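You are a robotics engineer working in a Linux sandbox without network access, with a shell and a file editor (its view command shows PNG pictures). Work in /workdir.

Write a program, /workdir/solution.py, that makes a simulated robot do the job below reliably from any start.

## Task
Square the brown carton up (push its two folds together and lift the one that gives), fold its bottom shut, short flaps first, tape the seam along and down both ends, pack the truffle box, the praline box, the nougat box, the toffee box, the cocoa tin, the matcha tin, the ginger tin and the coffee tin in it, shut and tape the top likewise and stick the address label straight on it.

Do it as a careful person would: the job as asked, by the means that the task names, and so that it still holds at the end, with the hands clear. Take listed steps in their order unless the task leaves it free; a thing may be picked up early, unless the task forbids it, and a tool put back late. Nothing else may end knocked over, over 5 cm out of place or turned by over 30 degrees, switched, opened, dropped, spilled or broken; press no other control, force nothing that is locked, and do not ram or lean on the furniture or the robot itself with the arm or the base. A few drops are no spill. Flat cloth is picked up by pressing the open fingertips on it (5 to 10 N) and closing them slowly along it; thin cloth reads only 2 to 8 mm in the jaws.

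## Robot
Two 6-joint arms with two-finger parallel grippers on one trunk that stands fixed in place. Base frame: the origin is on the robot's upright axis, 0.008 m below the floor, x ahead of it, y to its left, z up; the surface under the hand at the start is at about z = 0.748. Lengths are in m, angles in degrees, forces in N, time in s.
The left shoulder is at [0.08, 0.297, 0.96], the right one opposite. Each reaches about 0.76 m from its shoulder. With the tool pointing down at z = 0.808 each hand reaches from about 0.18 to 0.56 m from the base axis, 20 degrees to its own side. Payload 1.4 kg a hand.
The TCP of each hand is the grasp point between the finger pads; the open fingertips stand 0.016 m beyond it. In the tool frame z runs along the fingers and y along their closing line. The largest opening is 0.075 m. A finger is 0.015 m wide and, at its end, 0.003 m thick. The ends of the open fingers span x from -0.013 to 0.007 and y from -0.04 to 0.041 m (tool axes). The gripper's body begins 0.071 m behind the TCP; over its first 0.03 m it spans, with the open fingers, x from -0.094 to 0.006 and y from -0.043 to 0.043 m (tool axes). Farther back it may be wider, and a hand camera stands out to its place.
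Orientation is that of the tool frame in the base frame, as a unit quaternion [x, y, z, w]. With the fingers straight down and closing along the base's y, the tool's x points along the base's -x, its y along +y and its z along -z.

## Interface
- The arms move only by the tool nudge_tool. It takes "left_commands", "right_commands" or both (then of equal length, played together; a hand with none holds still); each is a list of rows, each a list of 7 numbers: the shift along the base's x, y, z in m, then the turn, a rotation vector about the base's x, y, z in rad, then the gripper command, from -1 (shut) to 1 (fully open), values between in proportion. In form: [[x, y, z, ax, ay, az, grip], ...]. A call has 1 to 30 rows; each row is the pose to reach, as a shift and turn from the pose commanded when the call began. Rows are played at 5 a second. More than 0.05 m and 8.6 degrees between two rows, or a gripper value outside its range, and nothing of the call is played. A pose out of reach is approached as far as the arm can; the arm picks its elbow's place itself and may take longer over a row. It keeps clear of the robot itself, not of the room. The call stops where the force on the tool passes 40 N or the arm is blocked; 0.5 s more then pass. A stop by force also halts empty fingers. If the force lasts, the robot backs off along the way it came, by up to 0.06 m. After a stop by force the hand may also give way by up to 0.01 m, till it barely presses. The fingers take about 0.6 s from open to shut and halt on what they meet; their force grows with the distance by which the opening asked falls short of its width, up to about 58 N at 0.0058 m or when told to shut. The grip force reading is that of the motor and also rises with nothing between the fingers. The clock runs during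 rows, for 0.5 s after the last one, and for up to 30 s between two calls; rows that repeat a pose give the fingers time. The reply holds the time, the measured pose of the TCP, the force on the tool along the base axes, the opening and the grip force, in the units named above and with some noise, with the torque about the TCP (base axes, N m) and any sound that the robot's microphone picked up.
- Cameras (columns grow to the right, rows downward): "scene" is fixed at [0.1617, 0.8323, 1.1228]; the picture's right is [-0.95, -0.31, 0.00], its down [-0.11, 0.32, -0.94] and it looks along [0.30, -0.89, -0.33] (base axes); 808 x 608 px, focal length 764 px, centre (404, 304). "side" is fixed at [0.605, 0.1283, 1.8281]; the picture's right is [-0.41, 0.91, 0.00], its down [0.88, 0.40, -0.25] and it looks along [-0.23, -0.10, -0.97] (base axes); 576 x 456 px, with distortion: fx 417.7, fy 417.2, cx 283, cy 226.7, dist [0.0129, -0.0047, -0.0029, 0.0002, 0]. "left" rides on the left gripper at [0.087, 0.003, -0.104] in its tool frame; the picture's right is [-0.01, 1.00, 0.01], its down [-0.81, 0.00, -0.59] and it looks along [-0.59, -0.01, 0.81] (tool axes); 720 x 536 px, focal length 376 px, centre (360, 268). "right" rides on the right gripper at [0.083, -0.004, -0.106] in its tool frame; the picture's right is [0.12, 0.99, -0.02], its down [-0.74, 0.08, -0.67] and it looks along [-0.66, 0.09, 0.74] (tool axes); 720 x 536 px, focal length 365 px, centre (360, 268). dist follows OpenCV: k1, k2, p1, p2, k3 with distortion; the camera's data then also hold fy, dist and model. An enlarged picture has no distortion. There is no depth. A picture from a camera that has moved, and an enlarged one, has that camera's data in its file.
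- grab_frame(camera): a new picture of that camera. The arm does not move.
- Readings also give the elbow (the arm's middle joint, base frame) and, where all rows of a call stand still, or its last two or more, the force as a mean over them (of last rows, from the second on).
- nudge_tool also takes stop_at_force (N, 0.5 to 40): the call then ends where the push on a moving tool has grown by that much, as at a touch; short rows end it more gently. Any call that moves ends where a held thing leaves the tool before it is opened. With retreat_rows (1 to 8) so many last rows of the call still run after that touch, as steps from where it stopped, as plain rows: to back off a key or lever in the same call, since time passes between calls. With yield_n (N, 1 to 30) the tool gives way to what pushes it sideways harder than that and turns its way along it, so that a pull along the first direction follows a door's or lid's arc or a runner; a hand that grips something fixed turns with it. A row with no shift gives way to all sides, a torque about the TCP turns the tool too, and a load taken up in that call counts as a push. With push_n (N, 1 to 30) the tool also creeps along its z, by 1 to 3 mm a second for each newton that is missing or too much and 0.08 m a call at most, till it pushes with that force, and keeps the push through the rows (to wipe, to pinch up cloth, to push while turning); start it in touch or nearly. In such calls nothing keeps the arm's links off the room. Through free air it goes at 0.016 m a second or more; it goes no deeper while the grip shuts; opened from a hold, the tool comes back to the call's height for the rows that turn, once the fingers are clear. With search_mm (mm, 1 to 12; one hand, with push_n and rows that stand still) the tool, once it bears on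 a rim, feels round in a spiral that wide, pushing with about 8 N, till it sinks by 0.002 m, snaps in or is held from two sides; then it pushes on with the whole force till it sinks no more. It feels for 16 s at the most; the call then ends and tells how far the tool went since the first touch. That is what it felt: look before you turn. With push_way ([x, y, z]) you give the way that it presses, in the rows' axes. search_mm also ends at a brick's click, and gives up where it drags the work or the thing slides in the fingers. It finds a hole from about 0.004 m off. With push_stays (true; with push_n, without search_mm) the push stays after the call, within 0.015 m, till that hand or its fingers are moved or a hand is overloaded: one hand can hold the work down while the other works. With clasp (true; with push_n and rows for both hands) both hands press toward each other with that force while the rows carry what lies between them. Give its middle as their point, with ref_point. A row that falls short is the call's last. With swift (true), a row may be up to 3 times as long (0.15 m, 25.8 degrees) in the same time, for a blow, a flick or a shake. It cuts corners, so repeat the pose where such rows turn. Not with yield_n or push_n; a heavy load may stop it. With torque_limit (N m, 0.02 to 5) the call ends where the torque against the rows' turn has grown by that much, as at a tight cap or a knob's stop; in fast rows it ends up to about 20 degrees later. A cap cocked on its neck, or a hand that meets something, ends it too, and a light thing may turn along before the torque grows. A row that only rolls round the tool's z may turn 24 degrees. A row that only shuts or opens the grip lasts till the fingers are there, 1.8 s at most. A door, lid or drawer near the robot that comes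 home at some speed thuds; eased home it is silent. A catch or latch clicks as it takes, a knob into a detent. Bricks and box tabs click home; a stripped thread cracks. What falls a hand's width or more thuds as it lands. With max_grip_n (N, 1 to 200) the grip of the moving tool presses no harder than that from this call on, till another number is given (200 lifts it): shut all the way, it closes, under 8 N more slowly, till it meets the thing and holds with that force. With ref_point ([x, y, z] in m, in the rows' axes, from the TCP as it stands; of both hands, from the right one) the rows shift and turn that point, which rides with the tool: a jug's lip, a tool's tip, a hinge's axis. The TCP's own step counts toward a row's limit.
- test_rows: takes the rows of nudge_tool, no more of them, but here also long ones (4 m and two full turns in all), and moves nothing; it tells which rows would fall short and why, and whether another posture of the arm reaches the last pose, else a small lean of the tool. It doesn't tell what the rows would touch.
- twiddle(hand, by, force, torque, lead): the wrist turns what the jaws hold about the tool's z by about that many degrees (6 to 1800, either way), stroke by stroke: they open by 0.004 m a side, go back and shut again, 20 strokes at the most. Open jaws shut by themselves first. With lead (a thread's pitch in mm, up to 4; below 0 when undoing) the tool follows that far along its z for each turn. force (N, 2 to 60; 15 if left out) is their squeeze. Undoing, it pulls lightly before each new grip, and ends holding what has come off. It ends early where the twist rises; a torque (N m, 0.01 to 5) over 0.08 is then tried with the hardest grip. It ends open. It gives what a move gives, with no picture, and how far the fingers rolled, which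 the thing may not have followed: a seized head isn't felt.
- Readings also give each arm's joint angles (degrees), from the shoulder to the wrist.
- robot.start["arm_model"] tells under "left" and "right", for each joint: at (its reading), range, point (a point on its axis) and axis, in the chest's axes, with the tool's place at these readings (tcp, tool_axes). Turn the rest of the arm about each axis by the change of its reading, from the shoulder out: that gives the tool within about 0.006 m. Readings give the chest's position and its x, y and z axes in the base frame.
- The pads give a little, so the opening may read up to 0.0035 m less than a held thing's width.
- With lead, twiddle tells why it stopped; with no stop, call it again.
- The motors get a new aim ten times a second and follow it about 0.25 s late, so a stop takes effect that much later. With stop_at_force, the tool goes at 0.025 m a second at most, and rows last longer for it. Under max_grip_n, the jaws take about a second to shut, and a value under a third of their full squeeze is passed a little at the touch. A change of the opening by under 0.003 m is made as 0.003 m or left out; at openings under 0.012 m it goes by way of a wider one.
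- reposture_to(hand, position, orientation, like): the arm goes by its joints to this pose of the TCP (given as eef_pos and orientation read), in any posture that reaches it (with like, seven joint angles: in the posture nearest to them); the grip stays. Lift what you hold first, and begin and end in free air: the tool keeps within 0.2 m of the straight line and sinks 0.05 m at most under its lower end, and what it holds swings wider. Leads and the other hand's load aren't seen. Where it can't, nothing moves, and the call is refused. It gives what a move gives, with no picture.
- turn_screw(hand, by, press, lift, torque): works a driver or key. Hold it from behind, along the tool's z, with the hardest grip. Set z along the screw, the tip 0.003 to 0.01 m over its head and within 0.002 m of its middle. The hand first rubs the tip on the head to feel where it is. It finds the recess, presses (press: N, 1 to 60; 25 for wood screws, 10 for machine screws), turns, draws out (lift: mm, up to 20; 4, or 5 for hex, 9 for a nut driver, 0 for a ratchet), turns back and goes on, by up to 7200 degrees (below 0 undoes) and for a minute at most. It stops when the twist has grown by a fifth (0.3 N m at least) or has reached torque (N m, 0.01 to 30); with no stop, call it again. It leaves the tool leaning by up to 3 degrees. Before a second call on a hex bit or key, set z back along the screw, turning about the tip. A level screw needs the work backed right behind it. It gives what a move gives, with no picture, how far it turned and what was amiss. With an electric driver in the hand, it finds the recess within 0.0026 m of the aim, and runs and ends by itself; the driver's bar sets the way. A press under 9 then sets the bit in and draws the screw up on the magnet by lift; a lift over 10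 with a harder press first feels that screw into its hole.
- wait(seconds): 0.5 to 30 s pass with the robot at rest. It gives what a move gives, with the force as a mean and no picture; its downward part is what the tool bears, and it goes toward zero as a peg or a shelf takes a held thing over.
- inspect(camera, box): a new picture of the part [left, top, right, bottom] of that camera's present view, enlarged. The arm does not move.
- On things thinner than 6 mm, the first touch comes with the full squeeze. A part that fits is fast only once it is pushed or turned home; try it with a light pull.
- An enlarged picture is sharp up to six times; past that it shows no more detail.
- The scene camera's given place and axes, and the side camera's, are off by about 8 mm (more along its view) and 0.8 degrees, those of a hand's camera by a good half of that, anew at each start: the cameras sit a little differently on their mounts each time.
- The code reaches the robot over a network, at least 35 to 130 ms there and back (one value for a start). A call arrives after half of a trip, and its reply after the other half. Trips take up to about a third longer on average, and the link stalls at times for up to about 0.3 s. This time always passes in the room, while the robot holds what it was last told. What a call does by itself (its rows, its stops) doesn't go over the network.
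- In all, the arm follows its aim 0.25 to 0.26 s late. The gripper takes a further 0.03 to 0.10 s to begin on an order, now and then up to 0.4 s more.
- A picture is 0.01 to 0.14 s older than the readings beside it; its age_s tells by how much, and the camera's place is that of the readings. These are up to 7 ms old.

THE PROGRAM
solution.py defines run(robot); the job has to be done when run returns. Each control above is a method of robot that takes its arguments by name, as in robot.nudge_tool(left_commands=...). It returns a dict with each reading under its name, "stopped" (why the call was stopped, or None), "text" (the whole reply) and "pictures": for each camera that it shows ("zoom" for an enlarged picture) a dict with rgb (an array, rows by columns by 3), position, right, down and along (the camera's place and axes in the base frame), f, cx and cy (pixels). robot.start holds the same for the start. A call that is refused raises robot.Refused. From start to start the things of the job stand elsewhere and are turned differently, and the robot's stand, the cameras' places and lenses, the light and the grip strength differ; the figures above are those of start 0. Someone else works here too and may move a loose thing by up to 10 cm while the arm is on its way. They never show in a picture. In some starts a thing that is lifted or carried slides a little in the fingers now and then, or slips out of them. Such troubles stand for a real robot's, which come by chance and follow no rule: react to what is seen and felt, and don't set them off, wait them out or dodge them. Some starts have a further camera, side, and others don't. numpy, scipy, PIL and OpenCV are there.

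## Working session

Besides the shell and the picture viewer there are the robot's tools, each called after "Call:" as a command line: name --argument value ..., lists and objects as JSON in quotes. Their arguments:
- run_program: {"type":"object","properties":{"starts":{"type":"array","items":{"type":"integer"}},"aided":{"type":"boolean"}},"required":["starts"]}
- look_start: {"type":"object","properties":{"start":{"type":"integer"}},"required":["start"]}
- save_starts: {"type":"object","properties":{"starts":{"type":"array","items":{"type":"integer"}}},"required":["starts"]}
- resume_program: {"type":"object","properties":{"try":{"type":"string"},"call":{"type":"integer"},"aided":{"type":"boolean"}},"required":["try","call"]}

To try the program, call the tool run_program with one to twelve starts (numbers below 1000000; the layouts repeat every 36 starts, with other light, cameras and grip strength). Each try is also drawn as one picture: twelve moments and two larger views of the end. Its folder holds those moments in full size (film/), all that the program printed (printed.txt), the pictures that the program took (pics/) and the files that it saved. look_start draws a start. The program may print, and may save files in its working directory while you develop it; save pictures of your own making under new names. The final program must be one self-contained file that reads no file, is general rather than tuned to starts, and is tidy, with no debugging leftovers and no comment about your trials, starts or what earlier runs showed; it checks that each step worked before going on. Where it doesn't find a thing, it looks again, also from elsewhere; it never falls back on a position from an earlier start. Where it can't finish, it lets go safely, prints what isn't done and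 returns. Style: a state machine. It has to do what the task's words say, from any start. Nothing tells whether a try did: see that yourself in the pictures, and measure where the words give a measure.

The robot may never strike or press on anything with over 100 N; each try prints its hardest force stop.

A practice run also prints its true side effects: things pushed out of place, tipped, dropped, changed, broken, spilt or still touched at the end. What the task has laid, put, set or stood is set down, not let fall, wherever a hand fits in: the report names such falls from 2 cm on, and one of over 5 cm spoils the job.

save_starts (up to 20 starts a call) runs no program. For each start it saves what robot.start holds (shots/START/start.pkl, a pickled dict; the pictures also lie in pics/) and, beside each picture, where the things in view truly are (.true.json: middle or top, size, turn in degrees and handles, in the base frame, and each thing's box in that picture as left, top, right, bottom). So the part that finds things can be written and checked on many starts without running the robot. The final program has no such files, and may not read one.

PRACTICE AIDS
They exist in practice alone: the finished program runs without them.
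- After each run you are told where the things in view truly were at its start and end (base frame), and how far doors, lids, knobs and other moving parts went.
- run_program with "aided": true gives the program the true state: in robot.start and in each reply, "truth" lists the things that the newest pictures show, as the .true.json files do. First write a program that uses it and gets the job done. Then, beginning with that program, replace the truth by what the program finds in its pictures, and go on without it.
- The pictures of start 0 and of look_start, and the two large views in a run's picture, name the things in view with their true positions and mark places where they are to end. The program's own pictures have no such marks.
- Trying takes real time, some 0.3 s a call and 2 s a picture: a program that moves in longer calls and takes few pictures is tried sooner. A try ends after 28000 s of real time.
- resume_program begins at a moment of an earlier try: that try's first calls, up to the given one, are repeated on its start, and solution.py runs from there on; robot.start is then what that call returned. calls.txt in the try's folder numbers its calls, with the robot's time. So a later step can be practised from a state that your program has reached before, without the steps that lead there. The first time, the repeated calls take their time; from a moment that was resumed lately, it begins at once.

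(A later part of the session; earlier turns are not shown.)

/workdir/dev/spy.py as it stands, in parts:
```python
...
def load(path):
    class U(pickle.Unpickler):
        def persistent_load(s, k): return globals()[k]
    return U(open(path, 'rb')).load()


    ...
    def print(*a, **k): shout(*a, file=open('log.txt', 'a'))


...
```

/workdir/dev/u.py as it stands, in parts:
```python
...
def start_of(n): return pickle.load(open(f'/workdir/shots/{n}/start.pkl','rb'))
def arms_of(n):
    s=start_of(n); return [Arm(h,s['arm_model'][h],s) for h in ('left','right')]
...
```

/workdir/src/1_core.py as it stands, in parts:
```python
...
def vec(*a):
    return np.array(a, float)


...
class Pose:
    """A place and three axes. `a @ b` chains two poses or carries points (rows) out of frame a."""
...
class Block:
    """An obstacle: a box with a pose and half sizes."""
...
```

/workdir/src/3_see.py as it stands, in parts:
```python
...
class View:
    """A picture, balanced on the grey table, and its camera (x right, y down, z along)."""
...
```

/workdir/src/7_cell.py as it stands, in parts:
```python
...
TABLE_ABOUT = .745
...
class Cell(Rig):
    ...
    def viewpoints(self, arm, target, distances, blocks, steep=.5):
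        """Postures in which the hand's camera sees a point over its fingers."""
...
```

```bash
cd /workdir; cat src/8_moving.py
```

```text
# ---------------------------------------------------------------- moving things about

def gap_to(points, radii, blocks):
    return min((block.distance(points) - radii).min() for block in blocks)


def zone_of(*parts, wider=0.):
    """Balls (x, y, z, radius) for the room that cartons and steps take."""
    return np.vstack([np.column_stack([part.swept[0][0], part.swept[1] - .02]) if isinstance(part, Step)
                      else np.pad(part.points(), ((0, 0), (0, 1)), constant_values=.008 + wider) for part in parts])


def between(a, b, share, lift=0.):
    """The carton part of the way from one rest to another, with its lowest edge so high over the table."""
    yaw, roll = a.pose.yaw + wrap(b.pose.yaw - a.pose.yaw) * share, 90 * (a.lying + (int(b.lying) - a.lying) * share)
    carton = a.changed(tip_at(a.middle + (b.middle - a.middle) * share, rot(Z, yaw) @ rot(X, roll), vec(0, 0, -WALL / 2)))
    return a.changed(carton.pose + Z * (a.foot[2] + lift - carton.foot[2]))


class Mover(Cell):
    """Takes, carries and puts down the goods, the gun and the carton."""

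    def __init__(self, robot):
        super().__init__(robot)
        self.gun_home, self.gun_turned, self.places, self.reserved, self.blocked = None, False, [], NOWHERE, Counter()

    def grid(self, xs, ys, step=.02):
        points = np.array([(x, y, self.table.z) for x in np.arange(*xs, step) for y in np.arange(*ys, step)])
        return points[self.table.inside(points) > 0]

    def surroundings(self):
        """What the carton and the hands have to keep clear of; the goods can be put aside."""
        return self.fixed() + (self.gun.blocks() if self.gun_turned and not self.right.held else [])

    def room_for(self, carton):
        points = carton.points()
        return min((self.table.inside(points).min() + .035) / .04, gap_to(points, 0, self.surroundings()[1:] + ROBOT) / .025, 1)

    def in_the_way(self, zone):
        return [thing for thing in self.loose() if gap_to(zone[:, :3], zone[:, 3], thing.blocks()) < .008]

    def by_distance(self, things):
        return sorted(things, key=lambda thing: norm(thing.pose.p - self.left.chain.base))

    def make_room(self, zone):
        """Put aside whatever stands in a zone. Tells whether there was any."""
        things = self.in_the_way(zone)
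        for thing in self.by_distance(things):
            if thing is self.gun:
                self.turn_gun(zone)
            else:
                self.shift_good(thing, zone)
        return bool(things)

    def grasp(self, thing, step, opening, force):
        arm = step.arm
        self.approach(step, opening=opening)
        slip = self.confirm(thing, arm)
        above, there = (aim.within(slip) for aim in step.aims)
        self.go({arm: [above, there]}, speed=.07, hold=1)
        self.settle(arm, tolerance=.002, tries=3)
        check(norm(arm.lag()) < .007, f'the hand does not get down to the {thing.name}')
        self.jaws(arm, 0, hold=5, max_grip_n=force)
        check(thing.WIDTHS[0] < arm.width < thing.WIDTHS[1], f'the {thing.name} is not in the jaws')
        arm.held, arm.grip = thing, thing.pose.inv() @ there.pose

    def lift(self, arm):
        self.back_off({arm: Z * .04 - arm.aim.pose.R[:, 2] * .015}, .06)
        check(arm.width > arm.held.WIDTHS[0], f'the {arm.held.name} slipped from the jaws')

    def lower(self, step):
        """Bring what a hand holds down along a step, until it rests."""
        arm = step.arm
        self.go({arm: [*step.aims[1:-1], step.aims[-1] + Z * .007]}, speed=.08, hold=1)
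        if arm.lag()[2] < -.011:
            self.go({arm: step.aims[-2::-1]})
            raise Trouble(f'something lies where the {arm.held.name} is to go')
        self.settle(arm, tries=2)
        self.go({arm: step.aims[-1].exerting(-Z * (arm.held.WEIGHT + .8))}, speed=.03, hold=1)

    def release(self, arm, opening):
        thing, pose = arm.held, arm.pose @ arm.grip.inv()
        thing.pose, arm.held = flat((*pose.p[:2], self.table.z), pose.yaw), None
        self.go({arm: arm.aim.exerting(opening=opening)}, hold=3)

    def put_down(self, step, opening):
        self.approach(step)
        self.lower(step)
        self.release(step.arm, opening)
        self.back_off({step.arm: Z * .07})

    # the goods

    def picking(self, good, tilt, short=0., askew=False, least=0.):
        return picking_plan(good.square, tilt, short, askew).best(self.left, good.pose, self.blocks(good), None, least)

    def take_good(self, good, step):
        askew = good.square and abs(wrap(bearing(step.aims[1].pose.R[:, 1]) - good.pose.yaw, 90)) > 5
        self.grasp(good, step, Arm.FULL if askew else .064, 10)

    def drag_good(self, good):
        arm, top = self.left, good.pose.p + Z * (2 * Good.ON_SIDE.p[2] if good.lying else Good.HEIGHT)
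        step = dragging_plan().best(arm, flat(top, bearing(top - arm.chain.base)), self.blocks(good))
        check(step.merit > 0, f'the hand cannot get at the {good.name}')
        self.approach(step, opening=0)
        slip = self.confirm(good, arm) @ top - top
        above, on, near = (aim + slip for aim in step.aims)
        self.go({arm: [above, on]}, speed=.04, hold=2)
        self.go({arm: [near, near.exerting() + Z * .03]}, speed=.03, hold=1)
        self.relocate(good, arm, good.pose + (near.pose.p - on.pose.p) * .9)

    def shift_good(self, good, zone=NOWHERE):
        """Put a good where it is handy and out of the way, upright if that can be. One too far to grip is drawn nearer."""
        arm = self.left
        step = righting_plan().best(arm, good.pose, self.blocks(good), None, .2) if good.lying else Step()
        if step.merit > 0:
            self.take_good(good, step)
            arm.grip, good.lying = Good.ON_SIDE.inv() @ arm.grip, False
        else:
            grip = pick_best([(1 - tilt / 100 - short * 15, (tilt, short, not good.lying)) for tilt in (0, 15, 30, 40, 47) for short in (0, .007)],
                             lambda grip, least: self.picking(good, *grip, max(least, .15)).merit)
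            if not grip:
                return self.drag_good(good)
            self.take_good(good, self.picking(good, *grip))
        self.lift(arm)
        self.set_good_aside(zone)

    def set_good_aside(self, zone=NOWHERE):
        arm, blocks, spots = self.left, self.blocks(), self.grid((.2, .66), (-.1, .75), .015)
        far = np.linalg.norm((spots - arm.chain.base)[:, :2], axis=1)
        free = np.min([block.distance(spots + Z * .02) for block in blocks[1:] + ROBOT], 0)
        worth = np.min([(free - .036) / .03, (self.table.inside(spots) - .035) / .02, (self.clearance(zone)(spots) - .044) / .02], 0)
        worth = np.clip(worth, 0, 1) * (1 - (np.abs(far - .35) / .14) ** 2) * np.clip((self.clearance(self.reserved)(spots) - .03) / .025, .4, 1)
        plan = Plan([(arm.held.lying * abs(yaw - 180) / 30, [Aim(flat(Z * z, yaw) @ arm.grip) for z in (.05, 0)])
                     for yaw in range(0, 360, 15)], .064)
        spot = pick_best([(w, flat(spot, bearing(spot - arm.chain.base))) for w, spot in zip(worth, spots) if w > 0],
                         lambda spot, least: plan.best(arm, spot, blocks, None, least).merit)
        check(spot, f'there is no room to put the {arm.held.name} aside')
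        self.put_down(plan.best(arm, spot, blocks), min(arm.width + .018, Arm.FULL))

    def clearance(self, zone):
        """A function that tells how far points on the table are from the low part of a zone."""
        free, origin = np.ones(CELLS.shape[:2], np.uint8), CELLS[0, 0, :2]
        for x, y, _, radius in (zone[zone[:, 2] - zone[:, 3] < self.table.z + .08] - (*origin, 0, 0)) / CELL:
            cv2.circle(free, (round(y), round(x)), round(radius), 0, -1)
        far = cv2.distanceTransform(free, cv2.DIST_L2, 5) * CELL
        return lambda points: far[tuple(np.moveaxis(np.clip((points[..., :2] - origin) / CELL + .5, 0, vec(*far.shape) - 1).astype(int), -1, 0))]

    # the tape gun

    def gun_step(self, pose, reverse, cartons=()):
        return gun_plan(reverse).best(self.right, pose, self.blocks(self.gun) + [block for carton in cartons for block in carton.blocks()])

    def take_gun(self, reverse):
        step = self.gun_step(self.gun.pose, reverse)
        check(step.merit > 0, 'the hand cannot get at the tape gun')
        self.grasp(self.gun, step, .045, 200)
        self.gun_home = self.gun_home or self.gun.pose
        self.lift(self.right)

    def nudge_gun(self):
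        """Push the gun ahead until the hand has room at its handle."""
        arm, gun = self.right, self.gun
        far = next((far for far in (.02, .03, .04, .05, .06, .08) if self.gun_step(gun.pose @ Pose(X * (far - .008)), False).merit > .3), None)
        step = nudging_plan(far).best(arm, gun.pose, self.blocks(gun)) if far else Step()
        check(step.merit > 0, 'the hand cannot get at the tape gun')
        self.approach(step, opening=0)
        slip = self.confirm(gun, arm)
        self.gun_home = self.gun_home or gun.pose
        _, behind, ahead = (aim.within(slip) for aim in step.aims)
        self.go({arm: [behind, ahead.exerting(gun.pose.R[:, 0] * 2)]}, speed=.04, hold=1)
        self.settle(arm, tolerance=.004, tries=1)
        self.back_off({arm: Z * .06 - gun.pose.R[:, 0] * .02})
        self.relocate(gun, arm, gun.pose @ Pose(X * far))

    def gun_spot(self, zone, grips):
        """A free place for the gun in which the hand reaches it with these grips."""
        blocks, gun, choices = self.blocks(self.gun)[1:] + ROBOT, self.gun, []
        handles, needed, wanted = self.grid((.16, .6), (-.8, .1), .015), self.clearance(zone), self.clearance(self.reserved)
        for yaw in range(-180, 180, 8):
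            R = rot(Z, yaw)
            places = handles - R @ vec(-.03, 0, 0)
            reach = np.min([self.right.chain.solve_all(places + R @ grip.p + Z * z, np.tile(R @ grip.R, (len(places), 1, 1)))[1]
                            for grip in map(gun_grip, grips) for z in (0, .06)], 0)
            places, reach = places[reach > 4], reach[reach > 4]
            centres = places[:, None] + gun.BALLS[:, :3] @ R.T
            free = np.min([(block.distance(centres) - gun.BALLS[:, 3]).min(1) for block in blocks], 0)
            worth = np.min([np.minimum(reach / 16, 1), (free - .004) / .02, (self.table.inside(centres[:, :15]).min(1) - .01) / .03,
                            ((needed(centres) - gun.BALLS[:, 3]).min(1) - .012) / .025], 0)
            worth *= np.clip((wanted(centres) - gun.BALLS[:, 3]).min(1) / .025, .3, 1)
            worth *= 1 - np.linalg.norm(places - gun.pose.p, axis=1) * .4 - (places[:, 1] + .8) * .4
            choices += [(w, Pose(place, R)) for w, place in zip(worth, places) if w > 0]
        return pick_best(choices, lambda pose, _: min(self.gun_step(pose, reverse, self.places).merit for reverse in grips))

    def turn_gun(self, zone=NOWHERE):
        """Lay the gun where it can be taken either way round, or at least out of the way."""
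        turned = self.gun_spot(zone, (False, True))
        spot = turned or self.gun_spot(zone, (False,))
        check(spot, 'there is no room to lay the tape gun')
        ahead, reverse = (self.gun_step(self.gun.pose, reverse).merit > .1 for reverse in (False, True))
        reverse = bool(reverse and turned and not ahead)
        if not ahead and not reverse:
            self.nudge_gun()
        self.take_gun(reverse)
        self.lay_gun(spot)
        self.gun_turned = bool(turned)

    def home_for_gun(self, carton):
        """The gun's own place, or one close by that the hand has more room at, and its merit with the carton here."""
        blocks, column = self.fixed() + carton.blocks(), [Block(flat(carton.foot, carton.pose.yaw), (LONG / 2, SHORT / 2, 1))]

        def merit(pose, least=0.):
            balls = self.gun.balls(pose)
            room = min(gap_to(balls[:, :3], balls[:, 3], column) / .04, gap_to(balls[:, :3], balls[:, 3], blocks[1:]) / .01)
            return min(room, gun_plan(False).best(self.right, pose, blocks, None, least).merit) if room > least else 0

        pose = pick_best([(1 - norm((x, y)) * 20 - abs(turn) / 50, self.gun_home @ flat((x, y, 0), turn)) for x, y, turn in product(
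            (-.01, 0, .01, .02, .03), (-.01, 0, .01), (-16, -8, 0, 8, 16))], merit, .6)
        return pose, merit(pose) if pose else 0

    def lay_gun(self, pose):
        arm = self.right
        self.put_down(Step(1, arm, [Aim(pose @ arm.grip + Z * z) for z in (.045, 0)], arm.hand()), .045)

    # the carton

    def carrying(self, carton, goal, least=0.):
        """The best pinch of a flap by which the carton gets to a goal, and the carton on that way."""
        leads = (20, 20, 20, 20, 16, 10, 0) if carton.lying else (0,) * 5
        shares = np.linspace(0, 1, len(leads))
        stages = [between(carton, goal, share, .008 * carton.lying * (0 < share < 1)) for share in shares]
        blocks, frames = self.surroundings(), [stage.pose for stage in stages[:1] + stages]
        room = min(min(gap_to(stage.points(), 0, blocks[1:] + ROBOT) for stage in stages[1:]) / .015, 1)
        if room <= least:
            return Step(), stages
        step = finest(pinch_plan(side, round(carton.corner), leads).best(arm, frames, blocks, None, least)
                      for arm in self.arms for side in (('back',) if carton.lying else SIDES + ENDS * carton.closed)
                      if abs(carton.folds[side]) < 25)
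        step.merit = min(step.merit, room)
        return step, stages

    def goal_toward(self, carton, target):
        """Where to stand the carton next: at the target if one carry gets it there, else as near as can be."""
        choices = [(1 - abs(wrap(yaw - carton.pose.yaw)) / 900, (target.foot, yaw)) for yaw in (target.pose.yaw, target.pose.yaw + 180)]
        choices += [(.45 - norm(foot - target.foot) - abs(wrap(yaw - target.pose.yaw, 180)) / 500, (foot, yaw))
                    for foot in self.grid((.28, .58), (-.2, .2), .04) for yaw in carton.pose.yaw + np.arange(-60, 61, 20)]

        def merit(choice, least):
            goal = carton.placed(*choice)
            room = self.room_for(goal)
            return room if room <= least else min(room, self.carrying(carton, goal, least)[0].merit)

        choice = pick_best(choices, merit, .7)
        return choice and carton.placed(*choice)

    def fit_for_standing(self, carton, target, least=0.):
        """How well a lying carton can be stood up, at best right at the target."""
        goals = ((1, target.foot, target.pose.yaw), (.7, carton.foot + carton.pose.R[:, 2] * .03, carton.pose.yaw))
        return max(worth * self.carrying(carton, carton.placed(foot, yaw), least)[0].merit for worth, foot, yaw in goals)

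    def sliding(self, start, goal, least=0.):
        frames = [flat(carton.foot, carton.pose.yaw) for carton in (between(start, goal, share) for share in (0, 0, 0, 0, .25, .5, .75, 1))]
        blocks = self.table.blocks(.011) + self.surroundings()[1:]
        shape = round(start.corner), start.lying, start.closed, *(round(fold / 45) * 45 for fold in start.folds.values())
        return [sliding_plan(arm.side, *shape).best(arm, frames, blocks, None, least) for arm in self.arms]

    def sliding_goal(self, start, fitness):
        """The nearest place that is fit, to which both hands can slide the carton."""
        def merit(choice, least):
            goal = start.placed(*choice, start.lying)
            value = self.room_for(goal)
            if value > least:
                value = min(value, fitness(goal, least))
            return min(value, *(step.merit * 1.5 for step in self.sliding(start, goal, least / 1.5))) if value > least else value

        choice = pick_best([(1 - norm(foot - start.foot) * 2 - abs(turn) / 150, (foot, start.pose.yaw + turn))
                            for foot in self.grid((.34, .56), (-.16, .2), .03) for turn in (-30, -15, 0, 15)], merit, .6)
        check(choice, 'there is no room to slide the carton to')
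        return start.placed(*choice, start.lying)

    def next_rest(self, carton, target):
        """Where the carton goes next on its way to a target, and the steps and stages of that move."""
        if carton.lying and self.fit_for_standing(carton, target) < .4:
            goal = self.sliding_goal(carton, lambda goal, least: self.fit_for_standing(goal, target, least))
            return goal, self.sliding(carton, goal), [between(carton, goal, share) for share in (.3, .6, 1)]
        goal = self.goal_toward(carton, target)
        check(goal, 'the hands cannot carry the carton from where it is')
        step, stages = self.carrying(carton, goal)
        return goal, [step], stages[1:]

    def slide(self, goal):
        """Take the carton between both hands and slide it over the table."""
        steps = self.sliding(self.carton, goal)
        check(min(step.merit for step in steps) > 0, 'the hands cannot slide the carton')
        self.make_room(zone_of(*steps, goal, between(self.carton, goal, .5)))
        self.approach(*steps, opening=0)
        self.confirm_carton()
        self.carton, self.likely = goal, [self.carton]
        self.go({step.arm: step.aims[1:4] for step in steps}, speed=.04, hold=1)
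        self.go({step.arm: step.aims[4:] for step in steps}, speed=.05, spin=15, hold=1)
        self.back_off({arm: -goal.pose.R[:, 0] * arm.side * .025 + Z * .01 for arm in self.arms})

    def pinch(self, *steps):
        self.approach(*steps, opening=.045)
        self.confirm_carton()
        self.go({step.arm: step.aims[1] for step in steps}, speed=.06, hold=1)
        self.settle(*(step.arm for step in steps), tolerance=.003)
        for step in steps:
            self.jaws(step.arm, 0, hold=4, max_grip_n=200)
            check(step.arm.width < .008, 'the flap is not in the jaws')

    def unpinch(self, *arms):
        self.go({arm: arm.aim.exerting(opening=.035) for arm in arms}, hold=3)
        self.back_off({arm: Z * .03 - arm.aim.pose.R[:, 2] * .03 for arm in arms}, .06)

    def carry_toward(self, target):
        """Take the carton by a flap and stand it at the target, or else bring it nearer to that."""
        goal, steps, stages = self.next_rest(self.carton, target)
        if goal.lying:
            return self.slide(goal)
        step, = steps
        self.make_room(zone_of(step, *stages))
        self.pinch(step)
        self.carton, self.likely = goal.facing(target.pose.yaw), [self.carton]
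        stopped = self.go({step.arm: step.aims[2:]}, speed=.07, spin=20, hold=2)
        self.settle(step.arm, tolerance=.004, tries=1)
        self.unpinch(step.arm)
        check(not stopped, f'the carton was not carried all the way: {stopped}')
```

```bash
cd /workdir; cat dev/u.py; cat dev/spy.py; cat dev/tr.sh dev/lg.sh dev/dr.sh; ls runs | tail -30; nproc
```

```text
import os; os.environ['OPENBLAS_NUM_THREADS']='1'
import glob, pickle, time, json, sys
from PIL import Image
for f in sorted(glob.glob('/workdir/src/[0-9]*.py')): exec(compile(open(f).read(), f, 'exec'))
np.set_printoptions(precision=3, suppress=True, linewidth=170)
SURVEYED=[1,2,4,7,9,10,11,13,14,15,16,17]
def start_of(n): return pickle.load(open(f'/workdir/shots/{n}/start.pkl','rb'))
def arms_of(n):
    s=start_of(n); return [Arm(h,s['arm_model'][h],s) for h in ('left','right')]
def survey_views(n, arms, names=None, run='059'):
    d=f'/workdir/runs/{run}_start{n}/'; out=[]
    for c in pickle.load(open(d+'log.pkl','rb')):
        if c['cam']=='side' or not c['name'] or (names and c['name'] not in names): continue
        for a,r in zip(arms,c['arms']): a.read_pose,a.read_q,a.width=Pose(r['p'],r['R']),r['q'],r['w']
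        v=View(dict(c,rgb=np.array(Image.open(d+c['name']+'.png').convert('RGB'))),arms,{a.name:a for a in arms}.get(c['cam'])); v.name=c['name']; out.append(v)
    return out
def truth_of(n): return pickle.load(open(f'/workdir/runs/059_start{n}/truth.pkl','rb'))
def grid(ims, cols, path='/tmp/g.png'):
    h=max(i.shape[0] for i in ims); w=max(i.shape[1] for i in ims)
    ims=[np.pad(i,((0,h-i.shape[0]),(0,w-i.shape[1]),(0,0))) for i in ims]; ims+=[ims[0]*0]*(-len(ims)%cols)
    cv2.imwrite(path,np.vstack([np.hstack(ims[i:i+cols]) for i in range(0,len(ims),cols)]))
def drawn(found, w=400, crop=False):
    m,off,pl=found; v=m.view; im=v.rgb[:,:,::-1]; o=np.zeros(2)
    if crop:
        c=(m.pixels.max(0)+m.pixels.min(0))/2; r=max((m.pixels.max(0)-m.pixels.min(0))*(.5,.67))+15; o=c-(r,r*.75)
        im=cv2.getRectSubPix(np.ascontiguousarray(im),(int(2*r),int(1.5*r)),tuple(map(float,c))); o=c-(np.array(im.shape[1::-1])-1)/2
    s=w/im.shape[1]; im=cv2.resize(im,None,fx=s,fy=s,interpolation=cv2.INTER_AREA if s<1 else cv2.INTER_CUBIC)
    for p,f,t in zip((m.pixels-o+.5)*s-.5,off,pl):
        cv2.circle(im,tuple(np.round(p*8).astype(int).tolist()),9,(0,255,0) if t>.4 and abs(f)<1.5 else (0,0,255) if t>.4 else (255,0,0),-1,cv2.LINE_AA,3)
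    cv2.putText(im,getattr(v,'name',''),(3,14),0,.5,(0,255,255),1); return im
def show(fits, cols=3, w=500, crop=False):
    grid([drawn(f,w,crop) for fit in (fits if isinstance(fits,list) else [fits]) for f in fit.found],cols)
def calibrated(n):
    x=pickle.load(open('/workdir/dev/cal.pkl','rb'))[n]; arms=arms_of(n)
    arms[0].calibrate(x[4:19]); arms[1].calibrate(x[19:34]); V=survey_views(n,arms)
    for v in V:
        if not v.arm: v.pose=v.given@twist(x[34:])
    T=truth_of(n); t=T['brown carton']; G=flat(x[:3],x[3])@flat(vec(*t['centre'])-Z*BOARD/2,t['yaw']).inv()
    return arms,V,x,{k:flat(G@t['centre'],t['yaw']) for k,t in T.items() if 'yaw' in t and 'centre' in t}
exec(compile(open('/workdir/dev/spy.py').read(),'/workdir/dev/spy.py','exec'))
def state(run,n=None):
    d='/workdir/runs/%s_start%s/'%tuple(run.split('_')); n=n or int(open(d+'index.txt').read().split('\n')[-2].split()[0]); return load(d+'s%d.pkl'%n)
def view(run,name):
    d,T=load('/workdir/runs/%s_start%s/v/%s.pkl'%(*run.split('_'),name)); v=View.__new__(View); v.__dict__.update(d); v.rgb=cv2.imdecode(d['rgb'],1); v.truth=T; return v
def why(arm,pose,blocks,opening=.045,hand=None):
    q,m=arm.solve(pose); S=Space(arm.chain,hand_balls(opening) if hand is None else hand,blocks); c,r=arm.chain.balls(q,S.hand); r=r+S.slack
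    g=sorted(((b.distance(c[0,3:])-r[3:]).min(),i,int((b.distance(c[0,3:])-r[3:]).argmin())+3-len(arm.chain.link)) for i,b in enumerate(S.blocks))[:2]
    return 'm%.0f q%s '%(m,np.degrees(q).round().astype(int))+' '.join('gap%.0f blk%s ball%d'%(a*1e3,mm(S.blocks[i].pose.p),k) for a,i,k in g)
def unfolded(v,c,px=2000):
    """picture of left wall, top and right wall laid flat"""
    s,y=np.meshgrid(np.arange(-.225,.225,1/px),np.arange(.085,-.085,-1/px)); h=LONG/2+BOARD
    P=c.pose@np.column_stack([np.clip(s,-h,h).ravel(),y.ravel(),(BOARD-np.maximum(np.abs(s)-h,0)).ravel()])
    uv=v.project(P)[0] if isinstance(v.project(P),tuple) else v.project(P)
    im=cv2.remap(v.rgb[:,:,::-1],uv[:,:2].reshape(*s.shape,2).astype(np.float32),None,cv2.INTER_LINEAR)
    for k in (-h-.05,-h,h,h+.05): cv2.line(im,(int((k+.225)*px),0),(int((k+.225)*px),25),(255,255,0),1); cv2.line(im,(int((k+.225)*px),im.shape[0]),(int((k+.225)*px),im.shape[0]-25),(255,255,0),1)
    return im
def truths(run):
    f=open('/workdir/runs/%s_start%s/truths.pkl'%tuple(run.split('_')),'rb'); out={}
    while True:
        try: n,t,a=pickle.load(f); out[n]=(t,a)
        except EOFError: return out
def inside(run, calls, n0=None):
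    job=state(run,n0); T=truths(run); last={}
    for n in calls:
        if n not in T: continue
        t,a=T[n]; job.truth=t; m,yaw,*_=job.true_carton(); C=flat((*m[:2],job.table.z),yaw).inv()
        p=C@job.left.chain.pose(a[0][0]); s='%d tip%s z%s'%(n,mm(p@TIP),np.round(p.R[:2,2]*57).astype(int))
        for g in job.goods:
            k=t.get(g.name); q=C@(job.G@vec(*k['centre']))
            if abs(q[0])<.12 and abs(q[1])<.09:
                d=' %s%s y%.0f t%.0f'%(g.name[:4],mm(q),wrap(k.get('yaw',0)-yaw,90),k.get('tilt',0))
                if d!=last.get(g.name): s+=d; last[g.name]=d
        print(s)
def labels(run, a, b):
    job=state(run); T=truths(run); last=None
    for n in range(a,b):
        if n not in T: continue
        job.truth=t=T[n][0]; m,yaw,*_=job.true_carton(); k=t['address label']
        s='%s y%.0f t%.0f z%s'%(mm(flat((*m[:2],job.table.z),yaw).inv()@(job.G@vec(*k['centre']))),wrap(k['yaw']+90-yaw,180),k['tilt'],mm(vec(*k['foot_top_z'])+job.G.p[2]-job.table.z))
        if s!=last: print(n,s); last=s
def stows(run):
    import re
    job=state(run); T=truths(run); L=open('/workdir/runs/%s_start%s/trace.txt'%tuple(run.split('_'))).read().split('\n')
    N=[(int(l.split()[0][1:]),l.split()[2]) for l in L if l]
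    def at(n):
        job.truth=T[n][0]; m,yaw,*_=job.true_carton(); return flat((*m[:2],job.table.z),yaw)
    for i,(n,w) in enumerate(N):
        if w=='stow.lower' and not N[i-1][1].endswith(('lower','lower.settle')):
            e=next((k for k,v in N[i:] if v.endswith(('release','recover'))),n); a=N[i-1][0]; C0,C1=at(a),at(e)
            tip=lambda k,C: C.inv()@job.left.chain.pose(T[k][1][0][0])
            p=tip(e,C1)
            print(n,'top',mm((tip(a,C0)@TIP)[:2]),'down',mm(tip(n,C0)@TIP),'end',mm(p@TIP),'z',np.round(p.R[:2,2]*57).astype(int),'cam%+d'%np.sign(p.R[0,0]),'pushed',mm((C0.inv()@C1.p)[:2]),'%.0f'%(C1.yaw-C0.yaw),'age',a-min(T[a][0][k]['n'] for k in ('brown carton','brown carton back wall')))
def fits_of(run):
    class U(pickle.Unpickler):
        def persistent_load(s,k): return globals()[k]
    f=open('/workdir/runs/%s_start%s/fits.pkl'%tuple(run.split('_')),'rb'); out=[]
    while True:
        try: out.append(U(f).load())
        except EOFError: return out
def cfit(views,guess,z):
    def carton(x): return guess.changed(None, x[4], **dict(zip(guess.folds, x[5:]))).placed(x[:3], x[3], guess.lying)
    fit = Fit(lambda x: carton(x).solids(), [*guess.middle[:2], z, guess.pose.yaw, guess.corner, *guess.folds.values()],[.02, .02, .002, 8, .01 if guess.closed else 12, 6, 6, 6, 6], views, (36, 24, 16, 10, 6, 4, 3))
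    return fit
def jumps(run):
    job=state(run); T=truths(run); last={}
    W={int(l.split()[0][1:]):l.split()[2] for l in open('/workdir/runs/%s_start%s/trace.txt'%tuple(run.split('_')))}
    for n in sorted(T):
        t,a=T[n]
        for k,v in t.items():
            if not k.endswith(('box','tin','gun','label')) or v['n']!=n: continue
            c=job.G@vec(*v['centre']); H=[arm.chain.pose(x[0]) for arm,x in zip(job.arms,a)]; i=int(norm(H[1].p-c)<norm(H[0].p-c)); d=norm(H[i].p-c)
            up=v['foot_top_z'][0]+job.G.p[2]-job.table.z>.02; rel=H[i].inv()@c
            if k in last:
                n0,c0,d0,up0,rel0=last[k]
                if not up and not up0 and norm(c-c0)>.012: print(run,n0,n,W.get(n),k,'moved',mm(c-c0),'hand at %.0f->%.0f'%(d0*1e3,d*1e3))
                if up and up0 and max(d,d0)<(.09 if 'gun' in k else .025) and norm(rel-rel0)>.005 and 'label' not in k: print(run,n0,n,W.get(n),k,'slid',mm(rel-rel0))
            last[k]=(n,c,d,up,rel)
def bends(run,side):
    T=truths(run); job=state(run); L=[l.split() for l in open('/workdir/runs/%s_start%s/trace.txt'%tuple(run.split('_')))]
    seq=[]
    for l in L+[['#0','','']]:
        n=int(l[0][1:])
        if l[2]=='fold.bend':
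            job.truth=T[n][0]; m,yaw,_,_,f,_=job.true_carton(); i=int(l[3][0]=='r'); C=flat(m+Z*WALL/2,yaw).inv(); p=C@job.arms[i].chain.pose(T[n][1][i][0])
            seq.append((n,p,f,l[3][0]))
        elif seq:
            y=(seq[0][1]@TIP)[1]
            if (y>.06 if side=='back' else y<-.06):
                s=np.sign(y); p=seq[0][1]
                print(run,seq[0][0],seq[0][3],'x%.0f'%((p@TIP)[0]*1e3),'z',np.round(p.R[:2,2]*57).astype(int),'cam',np.round(p.R[:2,0]*(1,s),1),' '.join('%.0f:%.0f,%.0f'%(f[side],((p@TIP)[1]*s-.08+.08*sin(f[side]))*1e3,((p@TIP)[2]-.08*cos(f[side]))*1e3) for n,p,f,_ in seq[:-1]))
            seq=[]
def packed(run,n):
    job=state(run,n); t=job.truth; m,yaw,*_=job.true_carton(); C=flat((*m[:2],job.table.z),yaw).inv()
    print(run,n,' '.join('%s%s%s%s'%(g.name[:3],mm(C@(job.G@vec(*t[g.name]['centre']))),'y%.0f'%wrap(t[g.name].get('yaw',0)-yaw,90)*g.square,'t%.0f'%t[g.name]['tilt']*(t[g.name].get('tilt',0)>2))+'?'*(n-t[g.name]['n']>8) for g in job.goods))
def placings(run):
    import re
    d='/workdir/runs/%s_start%s/'%tuple(run.split('_')); T=truths(run); L=open(d+'trace.txt').read().split('\n'); S=[int(l.split()[0]) for l in open(d+'index.txt')]; out=[]
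    for i,l in enumerate(L):
        if 'stow.release' in l:
            n=int(l.split()[0][1:]); j=state(run,min(k for k in S if k>n)); j0=state(run,max(k for k in S if k<n)); k=sum(g.packed for g in j0.goods)
            g=next((a for a,b in zip(j.goods,j0.goods) if a.packed and not b.packed),None)
            if not g: continue
            j.truth=T[n-2][0]; m,yaw,*_=j.true_carton(); C=flat((*m[:2],j.table.z),yaw).inv(); tip=j.left.chain.pose(T[n-2][1][0][0])@TIP; c=lambda t:j.G@vec(*t[g.name]['centre'])
            out.append('%+.0f:tip%.0f cart%+.0f grip%+.0f =%.0f'%tuple(1e3*vec(PLACES[k][1],(j.carton.pose.inv()@tip)[0],(C@j.carton.pose.p)[0],(C@c(j.truth)-C@tip)[0],(C@c(T[n+1][0]))[0])))
    print(run,' | '.join(out[:6]))


# ================================================================ development layer
import glob, io, os, pickle, time, traceback
np.set_printoptions(precision=3, suppress=True, linewidth=170)


def dumps(x):
    class P(pickle.Pickler):
        def persistent_id(s, o):
            if isinstance(o, type) and globals().get(o.__name__) is o and o.__name__ != 'Counter':
                return o.__name__
            if isinstance(o, Colour):
                return next((k for k in ('BROWN', 'RED', 'AMBER', 'NAVY', 'DARK', 'WHITE', 'CREAM') if globals()[k] is o), None)
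    f = io.BytesIO(); P(f, 4).dump(x); return f.getvalue()


def load(path):
    class U(pickle.Unpickler):
        def persistent_load(s, k): return globals()[k]
    return U(open(path, 'rb')).load()


shout = print
if '__file__' not in globals() or 'dev' not in __file__:
    def print(*a, **k): shout(*a, file=open('log.txt', 'a'))


def mm(v): return '(' + ','.join('%.0f' % (k * 1e3) for k in v) + ')'


class Spy(Job):
    LOUD = ()

    def __init__(s, robot):
        s.n, s.truth, s.G, s.t, s.cpu = 0, {}, Pose(), 0, time.process_time()
        s.note(robot.start)
        super().__init__(robot)

    def note(s, r):
        s.t = r.get('time', s.t)
        s.truth.update({t['name']: dict(t, n=s.n) for t in r.get('truth') or []})

    def call(s, name, **k):
        s.n += 1
        r = super().call(name, **k); s.note(r)
        if name == 'nudge_tool':
            s.extra += [l for l in r['text'].split('\n') if not (l.startswith(('left_', 'right_', 'chest', 'time', 'stops so far')) or 'joints allow' in l)]
            open('truths.pkl', 'ab').write(pickle.dumps((s.n, s.truth, [(a.q, a.width, a.force, a.nominal.solve(Pose(a.command.p + k[a.name + '_commands'][-1][:3], Rotation.from_rotvec(k[a.name + '_commands'][-1][3:6]).as_matrix() @ a.command.R))[0] + a.errors[:6] if a.name + '_commands' in k else None, a.bias) for a in s.arms])))
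        return r

    def play(s, rows, **k):
        s.extra = []
        stopped = super().play(rows, **k)
        who = [f.name for f in traceback.extract_stack()[:-1] if f.name not in ('play', 'go', 'call', 'follow', 'move', 'approach')][-2:]
        line = '#%d %.0fs %s ' % (s.n, s.t, '.'.join(who)) + ' '.join(
            '%s%s e%s F%s w%.0f' % (a.name[0], mm(a.pose @ a.aim.at - Z * (s.table.z if s.table else 0)), mm(-a.lag()), mm(a.force / 1e3), a.width * 1e3)
            for a in rows) + ' | ' + s.carton_truth() + (' !! %s %s' % (stopped or '', s.extra) if s.extra or stopped else '')
        open('trace.txt', 'a').write(line + '\n')
        if stopped or any('rip' not in e for e in s.extra): print('  !!', s.n, '.'.join(who), stopped, [e[:90] for e in s.extra])
        return stopped

    def true_carton(s):
        T, c = s.truth, s.carton
        if c is None or 'brown carton back wall' not in T: return None
        middle = s.G @ ((vec(*T['brown carton']['centre']) + T['brown carton back wall']['centre']) / 2)
        flaps = [t for k, t in T.items() if k.endswith('flap')]
        yaw = c.pose.yaw + wrap(T['brown carton']['yaw'] + s.G.yaw - c.pose.yaw, 180)
        c = c.placed(vec(*middle[:2], s.table.z), yaw, c.lying)
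        near = {k: min(flaps, key=lambda t: norm(s.G @ vec(*t['pivot']) - c.hinge(k)[0].p)) for k in c.folds}
        return middle, yaw, T['brown carton']['tilt'], T['brown carton left wall']['now'], {k: t['now'] for k, t in near.items()}, near

    def carton_truth(s):
        try:
            middle, yaw, tilt, corner, folds, _ = s.true_carton()
            return 'T%s y%.0f t%.0f c%.0f f%s' % (mm(middle - Z * s.table.z), yaw, tilt, corner, '/'.join('%.0f' % f for f in folds.values())) + '?' * (s.n - min(s.truth[k]['n'] for k in ('brown carton', 'brown carton back wall', 'brown carton left wall')) > 3)
        except Exception:
            return ''

    def look(s, arm=None):
        view = super().look(arm); view.name = '%d%s' % (s.n, arm.name[0] if arm else 's')
        d = dict(view.__dict__, rgb=cv2.imencode('.png', view.rgb, [cv2.IMWRITE_PNG_COMPRESSION, 1])[1], arm=arm and arm.name)
        os.makedirs('v', exist_ok=True); open('v/%s.pkl' % view.name, 'wb').write(dumps((d, s.truth)))
        return view

    def calibrate(s):
        views = super().calibrate()
        t = s.truth.get('brown carton')
        if t:
            s.G = flat(s.carton.foot, s.carton.pose.yaw) @ flat((vec(*t['centre']) + s.truth['brown carton back wall']['centre']) / 2 * (1, 1, 0) + Z * t['foot_top_z'][0], t['yaw']).inv()
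            print('gauge', mm(s.G @ s.carton.foot - s.carton.foot), '%.1f' % s.G.yaw)
        return views

    def true_pose(s, thing):
        t = s.truth.get({'tape gun': 'red tape gun', 'label feeder': 'address label'}.get(thing.name, thing.name))
        return t and flat(s.G @ vec(*t['centre']), t.get('yaw', 0) + s.G.yaw + 90 * (thing is s.feeder))

    def compare(s, thing, limit=0):
        t = s.true_pose(thing)
        if t and thing.pose:
            d, a = (thing.pose.p - t.p)[:2], 0 if isinstance(thing, Tin) else wrap(thing.pose.yaw - t.yaw, 90 if isinstance(thing, Box) else 360)
            if norm(d) > limit or abs(a) > limit * 1e3: print('  #%d %s off %s %.0f' % (s.n, thing.name, mm(d), a))

    def find(s, thing, views):
        r = super().find(thing, views)
        s.compare(thing, .008) if r else print('  not found', thing.name)
        return r

    def confirm(s, thing, arm):
        try: return super().confirm(thing, arm)
        finally: s.compare(thing, .004)

    def fit_carton(s, views, guess):
        r = super().fit_carton(views, guess)
        open('fits.pkl', 'ab').write(dumps(([v.name for v in views], guess, s.table.z, s.G, s.truth, s.state)))
        s.fitted = max(getattr(s, 'fitted', (0, 0, 0)), (s.n, *r[:2]), key=lambda k: k[:2])
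        return r

    def seen(s, tag):
        _, share, c = s.fitted
        print('  #%d %s %.2f %s y%.0f %s c%.0f f%s | %s' % (s.n, tag, share, mm(c.middle - Z * s.table.z), c.pose.yaw, 'LY' if c.lying else 'UP', c.corner,
                                                          '/'.join('%.0f' % f for f in c.folds.values()), s.carton_truth()))

    def see_carton(s, *others):
        try: return super().see_carton(*others)
        finally: s.seen('see')

    def confirm_carton(s, *a):
        try: return super().confirm_carton(*a)
        except Trouble:
            s.seen('CONF'); raise

    def bare_spots(s):
        r = super().bare_spots(); print('  #%d bare %d facing %.2f' % (s.n, r, unit(s.right.pose @ s.mounts[s.right].p - s.carton.hinge('right')[0].p) @ s.carton.pose.R[:, 0])); return r

    def course(s):
        print('  places', [mm(p.foot[:2]) + '%.0f' % p.pose.yaw for p in s.places]); return super().course()

    def step(s):
        was = s.state
        super().step(); s.keep()
        print('= %s -> %s #%d %.0fs cpu%.0f' % (was, s.state, s.n, s.t, time.process_time() - s.cpu), flush=True)
        if UNTIL(s): s.state = None

    def keep(s):
        robot, s.robot = s.robot, None
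        open('s%d.pkl' % s.n, 'wb').write(dumps(s)); s.robot = robot
        open('index.txt', 'a').write('%d %.2f %.4f %.4f\n' % (s.n, s.t, *s.left.read_pose.p[:2]))


def resumed(robot):
    r = robot.start
    for path in sorted(glob.glob('/workdir/runs/*/index.txt'), reverse=True):
        for l in open(path):
            n, t, x, y = map(float, l.split())
            if abs(t - r["time"]) < 25 and abs(x - r["left_eef_pos"][0]) + abs(y - r["left_eef_pos"][1]) < .03 and n == RESUME:
                job = load(os.path.dirname(path) + '/s%d.pkl' % n); job.robot, job.cpu = robot, time.process_time(); job.note(r); job.heard = []; [a.read(r) for a in job.arms]
                print('resumed', path[14:-10], n)
                return job
    raise Exception('no state %s %s' % (r['time'], r['left_eef_pos']))


def run(robot):
    job = resumed(robot) if robot.start['time'] > 1 else Spy(robot)
    HOOK(job)
    job.run()
    shout('done', job.done, dict(job.failures), job.n)


def HOOK(job): pass
def UNTIL(job): return False
RESUME = 0
#!/bin/sh
# tr.sh run from to   (repeats of the carton's truth and of the caller are left out)
awk -v a=$2 -v b=$3 '{n=substr($1,2)+0} n>=a && n<=b' /workdir/runs/$1/trace.txt | python3 -c "
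import sys,re
last=who=None
for l in sys.stdin:
    head,_,rest=l.rstrip().partition(' | '); t,_,x=rest.partition(' !! '); n,_,w,h=head.split(' ',3)
    h=re.sub(r'-0([,)])',r'0\1',h).replace('(',' ').replace(')','')
    print(n,'' if w==who else w.split('.')[-1],h,'' if t==last else '|'+t,re.sub(r'[\[\]\x27]|heard: |,? ?stops so far: .','',x)[:40]); last,who=t,w
"
#!/bin/sh
# lg.sh run [starts]: anomalies in the logs
r=$1; shift
for d in $(if [ $# -gt 0 ]; then for s in $@; do echo /workdir/runs/${r}_start$s; done; else ls -d /workdir/runs/${r}_start*; fi); do echo "--- ${d##*/}"; python3 - $d/log.txt <<'PY'
import sys,re
L=open(sys.argv[1]).read().split('\n')
for i,l in enumerate(L):
    if not l or l.startswith(('=','gauge','  places','Not done')) or re.search(r"None \[('heard: (snap|rip)',? ?)+\]",l): continue
    if 'crease' in l and 'held thing left' in l: continue
    m=re.search(r' off \((-?\d+),(-?\d+)\) (-?\d+)',l)
    if m and max(abs(int(k)) for k in m.groups())<8: continue
    m=re.search(r'see (\S+) \((-?\d+),(-?\d+),\d+\) y(-?\d+) .. c(\d+).*T\((-?\d+),(-?\d+),\d+\) y(-?\d+) t-?\d+ c(\d+)',l)
    if m:
        s,x,y,a,c,X,Y,A,C=map(float,m.groups())
        if s>1.1 and (l.endswith('?') or max(abs(x-X),abs(y-Y))<7 and abs(a-A)<3 and abs(c-C)<5): continue
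    n='' if l[0]==' ' else next((re.search(r'#\d+',k).group()+' ' for k in L[i:] if k.startswith('=')),'')
    print(n+l.strip().replace('; the commanded pose is now the measured one','')[:170])
PY
done
#!/bin/bash
cd /workdir/dev; a=(); b=(); i=0; for n in ${@:-1 2 4 7 9 10 11 13 14 15 16 17}; do if ((i++%2)); then a+=($n); else b+=($n); fi; done
: > /tmp/d1.txt; ([ ${#a[@]} -gt 0 ] && timeout 550 python3 dry.py ${a[@]} > /tmp/d1.txt 2>&1 &  timeout 550 python3 dry.py ${b[@]} > /tmp/d2.txt 2>&1; wait); cat /tmp/d1.txt /tmp/d2.txt | sed -E 's/ [a-z_]*:(1.0|0.[6-9])(\/[0-9]s)?//g; s/0\././g' | cut -c1-420
069_start1
070_start1
071_start1
072_start1
073_start0
073_start10
073_start15
073_start2
073_start4
073_start7
074_start0
075_start0
076_start10
076_start15
076_start2
076_start4
077_start15
078_start15
079_start15
081_start3
082_start3
083_start0
083_start1
083_start12
083_start13
083_start5
083_start6
083_start8
083_start9
084_start0
2
```

```bash
cd /workdir; cat runs/083_start9/log.txt | head -20; dev/q <<'E'
from u import *
import glob
for n in range(18):
    try:
        f=glob.glob(f'/workdir/shots/{n}/pics/*scene.true.json')[0]; T=json.load(open(f)); T=T if isinstance(T,list) else T.get('things',T)
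        t=[k for k in T if k['name']=='brown carton'][0]; print(n,np.round(t['centre'],3),round(t['yaw']),end=' | ')
    except Exception as e: print(n,e)
arms=arms_of(9)
class J(Cell):
    def __init__(s):
        s.left,s.right=s.arms=arms; st=start_of(9); s.mounts={arm: View(st['pictures'][arm.name], [], arm).mount for arm in arms}
j=J(); print()
for x in (.28,.36,.45,.56):
  for y in (-.2,-.13,-.05,.05,.15):
    place=vec(x,y,0); out=[]
    for wall,D in ((0,(.26,.31,.36)),(np.clip(y,-.08,.08),(.26,.31,.36)),(np.clip(y,-.08,.08),(.26,.31,.36,.41))):
        low=[Block(Pose((.6, 0, TABLE_ABOUT)), (.45, .9, .11)),Block(Pose((place[0] + .37, 0, .9)), (.2, .6, .17)), Block(Pose((.5, wall, 1)), (.5, .015, .5))]
        for arm in arms:
            try: out.append(len(j.viewpoints(arm, place + vec(0, arm.side * .06, TABLE_ABOUT), D, low, .55)))
            except Trouble: out.append(0)
    print(x,y,out)
E
```

```text
survey: the left hand finds no place to look from
= survey -> draw_back #19 14s cpu1
= draw_back -> survey #20 16s cpu1
survey: the left hand finds no place to look from
= survey -> draw_back #39 30s cpu2
= draw_back -> survey #40 32s cpu2
survey: the left hand finds no place to look from
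= survey -> draw_back #59 45s cpu3
= draw_back -> survey #60 47s cpu3
survey: the left hand finds no place to look from
= survey -> draw_back #79 60s cpu4
= draw_back -> survey #80 62s cpu4
survey: the left hand finds no place to look from
= survey -> draw_back #99 75s cpu5
= draw_back -> survey #100 77s cpu5
survey: the left hand finds no place to look from
= survey -> draw_back #119 91s cpu6
= draw_back -> give_up #120 92s cpu6
= give_up -> None #120 92s cpu6
Not done: squaring the carton, folding its bottom, taping its bottom, packing the goods, folding its top, taping its top, sticking the label on.
0 [0.387 0.045 0.749] -89 | 1 [0.449 0.033 0.741] -77 | 2 [0.457 0.132 0.733] -83 | 3 [0.409 0.085 0.734] -81 | 4 [0.301 0.094 0.746] -84 | 5 [0.413 0.124 0.743] -80 | 6 [0.475 0.042 0.732] -93 | 7 [ 0.381 -0.001  0.742] -94 | 8 [0.399 0.064 0.74 ] -88 | 9 [ 0.42  -0.068  0.752] -89 | 10 [0.46  0.055 0.749] -106 | 11 [0.445 0.038 0.742] -58 | 12 [0.379 0.053 0.742] -83 | 13 [0.472 0.016 0.739] -73 | 14 [ 0.361 -0.04   0.734] -95 | 15 [0.489 0.029 0.735] -80 | 16 [0.524 0.122 0.732] -88 | 17 [0.413 0.167 0.748] -93 | 
0.28 -0.2 [0, 114, 1, 90, 23, 93]
0.28 -0.13 [0, 105, 23, 70, 67, 74]
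0.28 -0.05 [19, 80, 52, 49, 110, 78]
0.28 0.05 [82, 20, 53, 56, 78, 116]
0.28 0.15 [116, 0, 77, 12, 81, 48]
0.36 -0.2 [0, 196, 1, 153, 29, 192]
0.36 -0.13 [0, 160, 30, 105, 88, 147]
0.36 -0.05 [30, 104, 69, 63, 140, 123]
0.36 0.05 [111, 25, 68, 64, 127, 132]
0.36 0.15 [175, 0, 115, 12, 147, 59]
0.45 -0.2 [0, 195, 1, 159, 26, 233]
0.45 -0.13 [0, 163, 30, 105, 89, 160]
0.45 -0.05 [32, 104, 74, 65, 147, 136]
0.45 0.05 [107, 24, 67, 63, 133, 138]
0.45 0.15 [187, 0, 128, 13, 187, 56]
0.56 -0.2 [0, 119, 0, 92, 14, 172]
0.56 -0.13 [0, 95, 19, 52, 56, 108]
0.56 -0.05 [22, 56, 42, 32, 95, 80]
0.56 0.05 [64, 19, 35, 39, 81, 96]
0.56 0.15 [105, 0, 68, 12, 130, 49]
```

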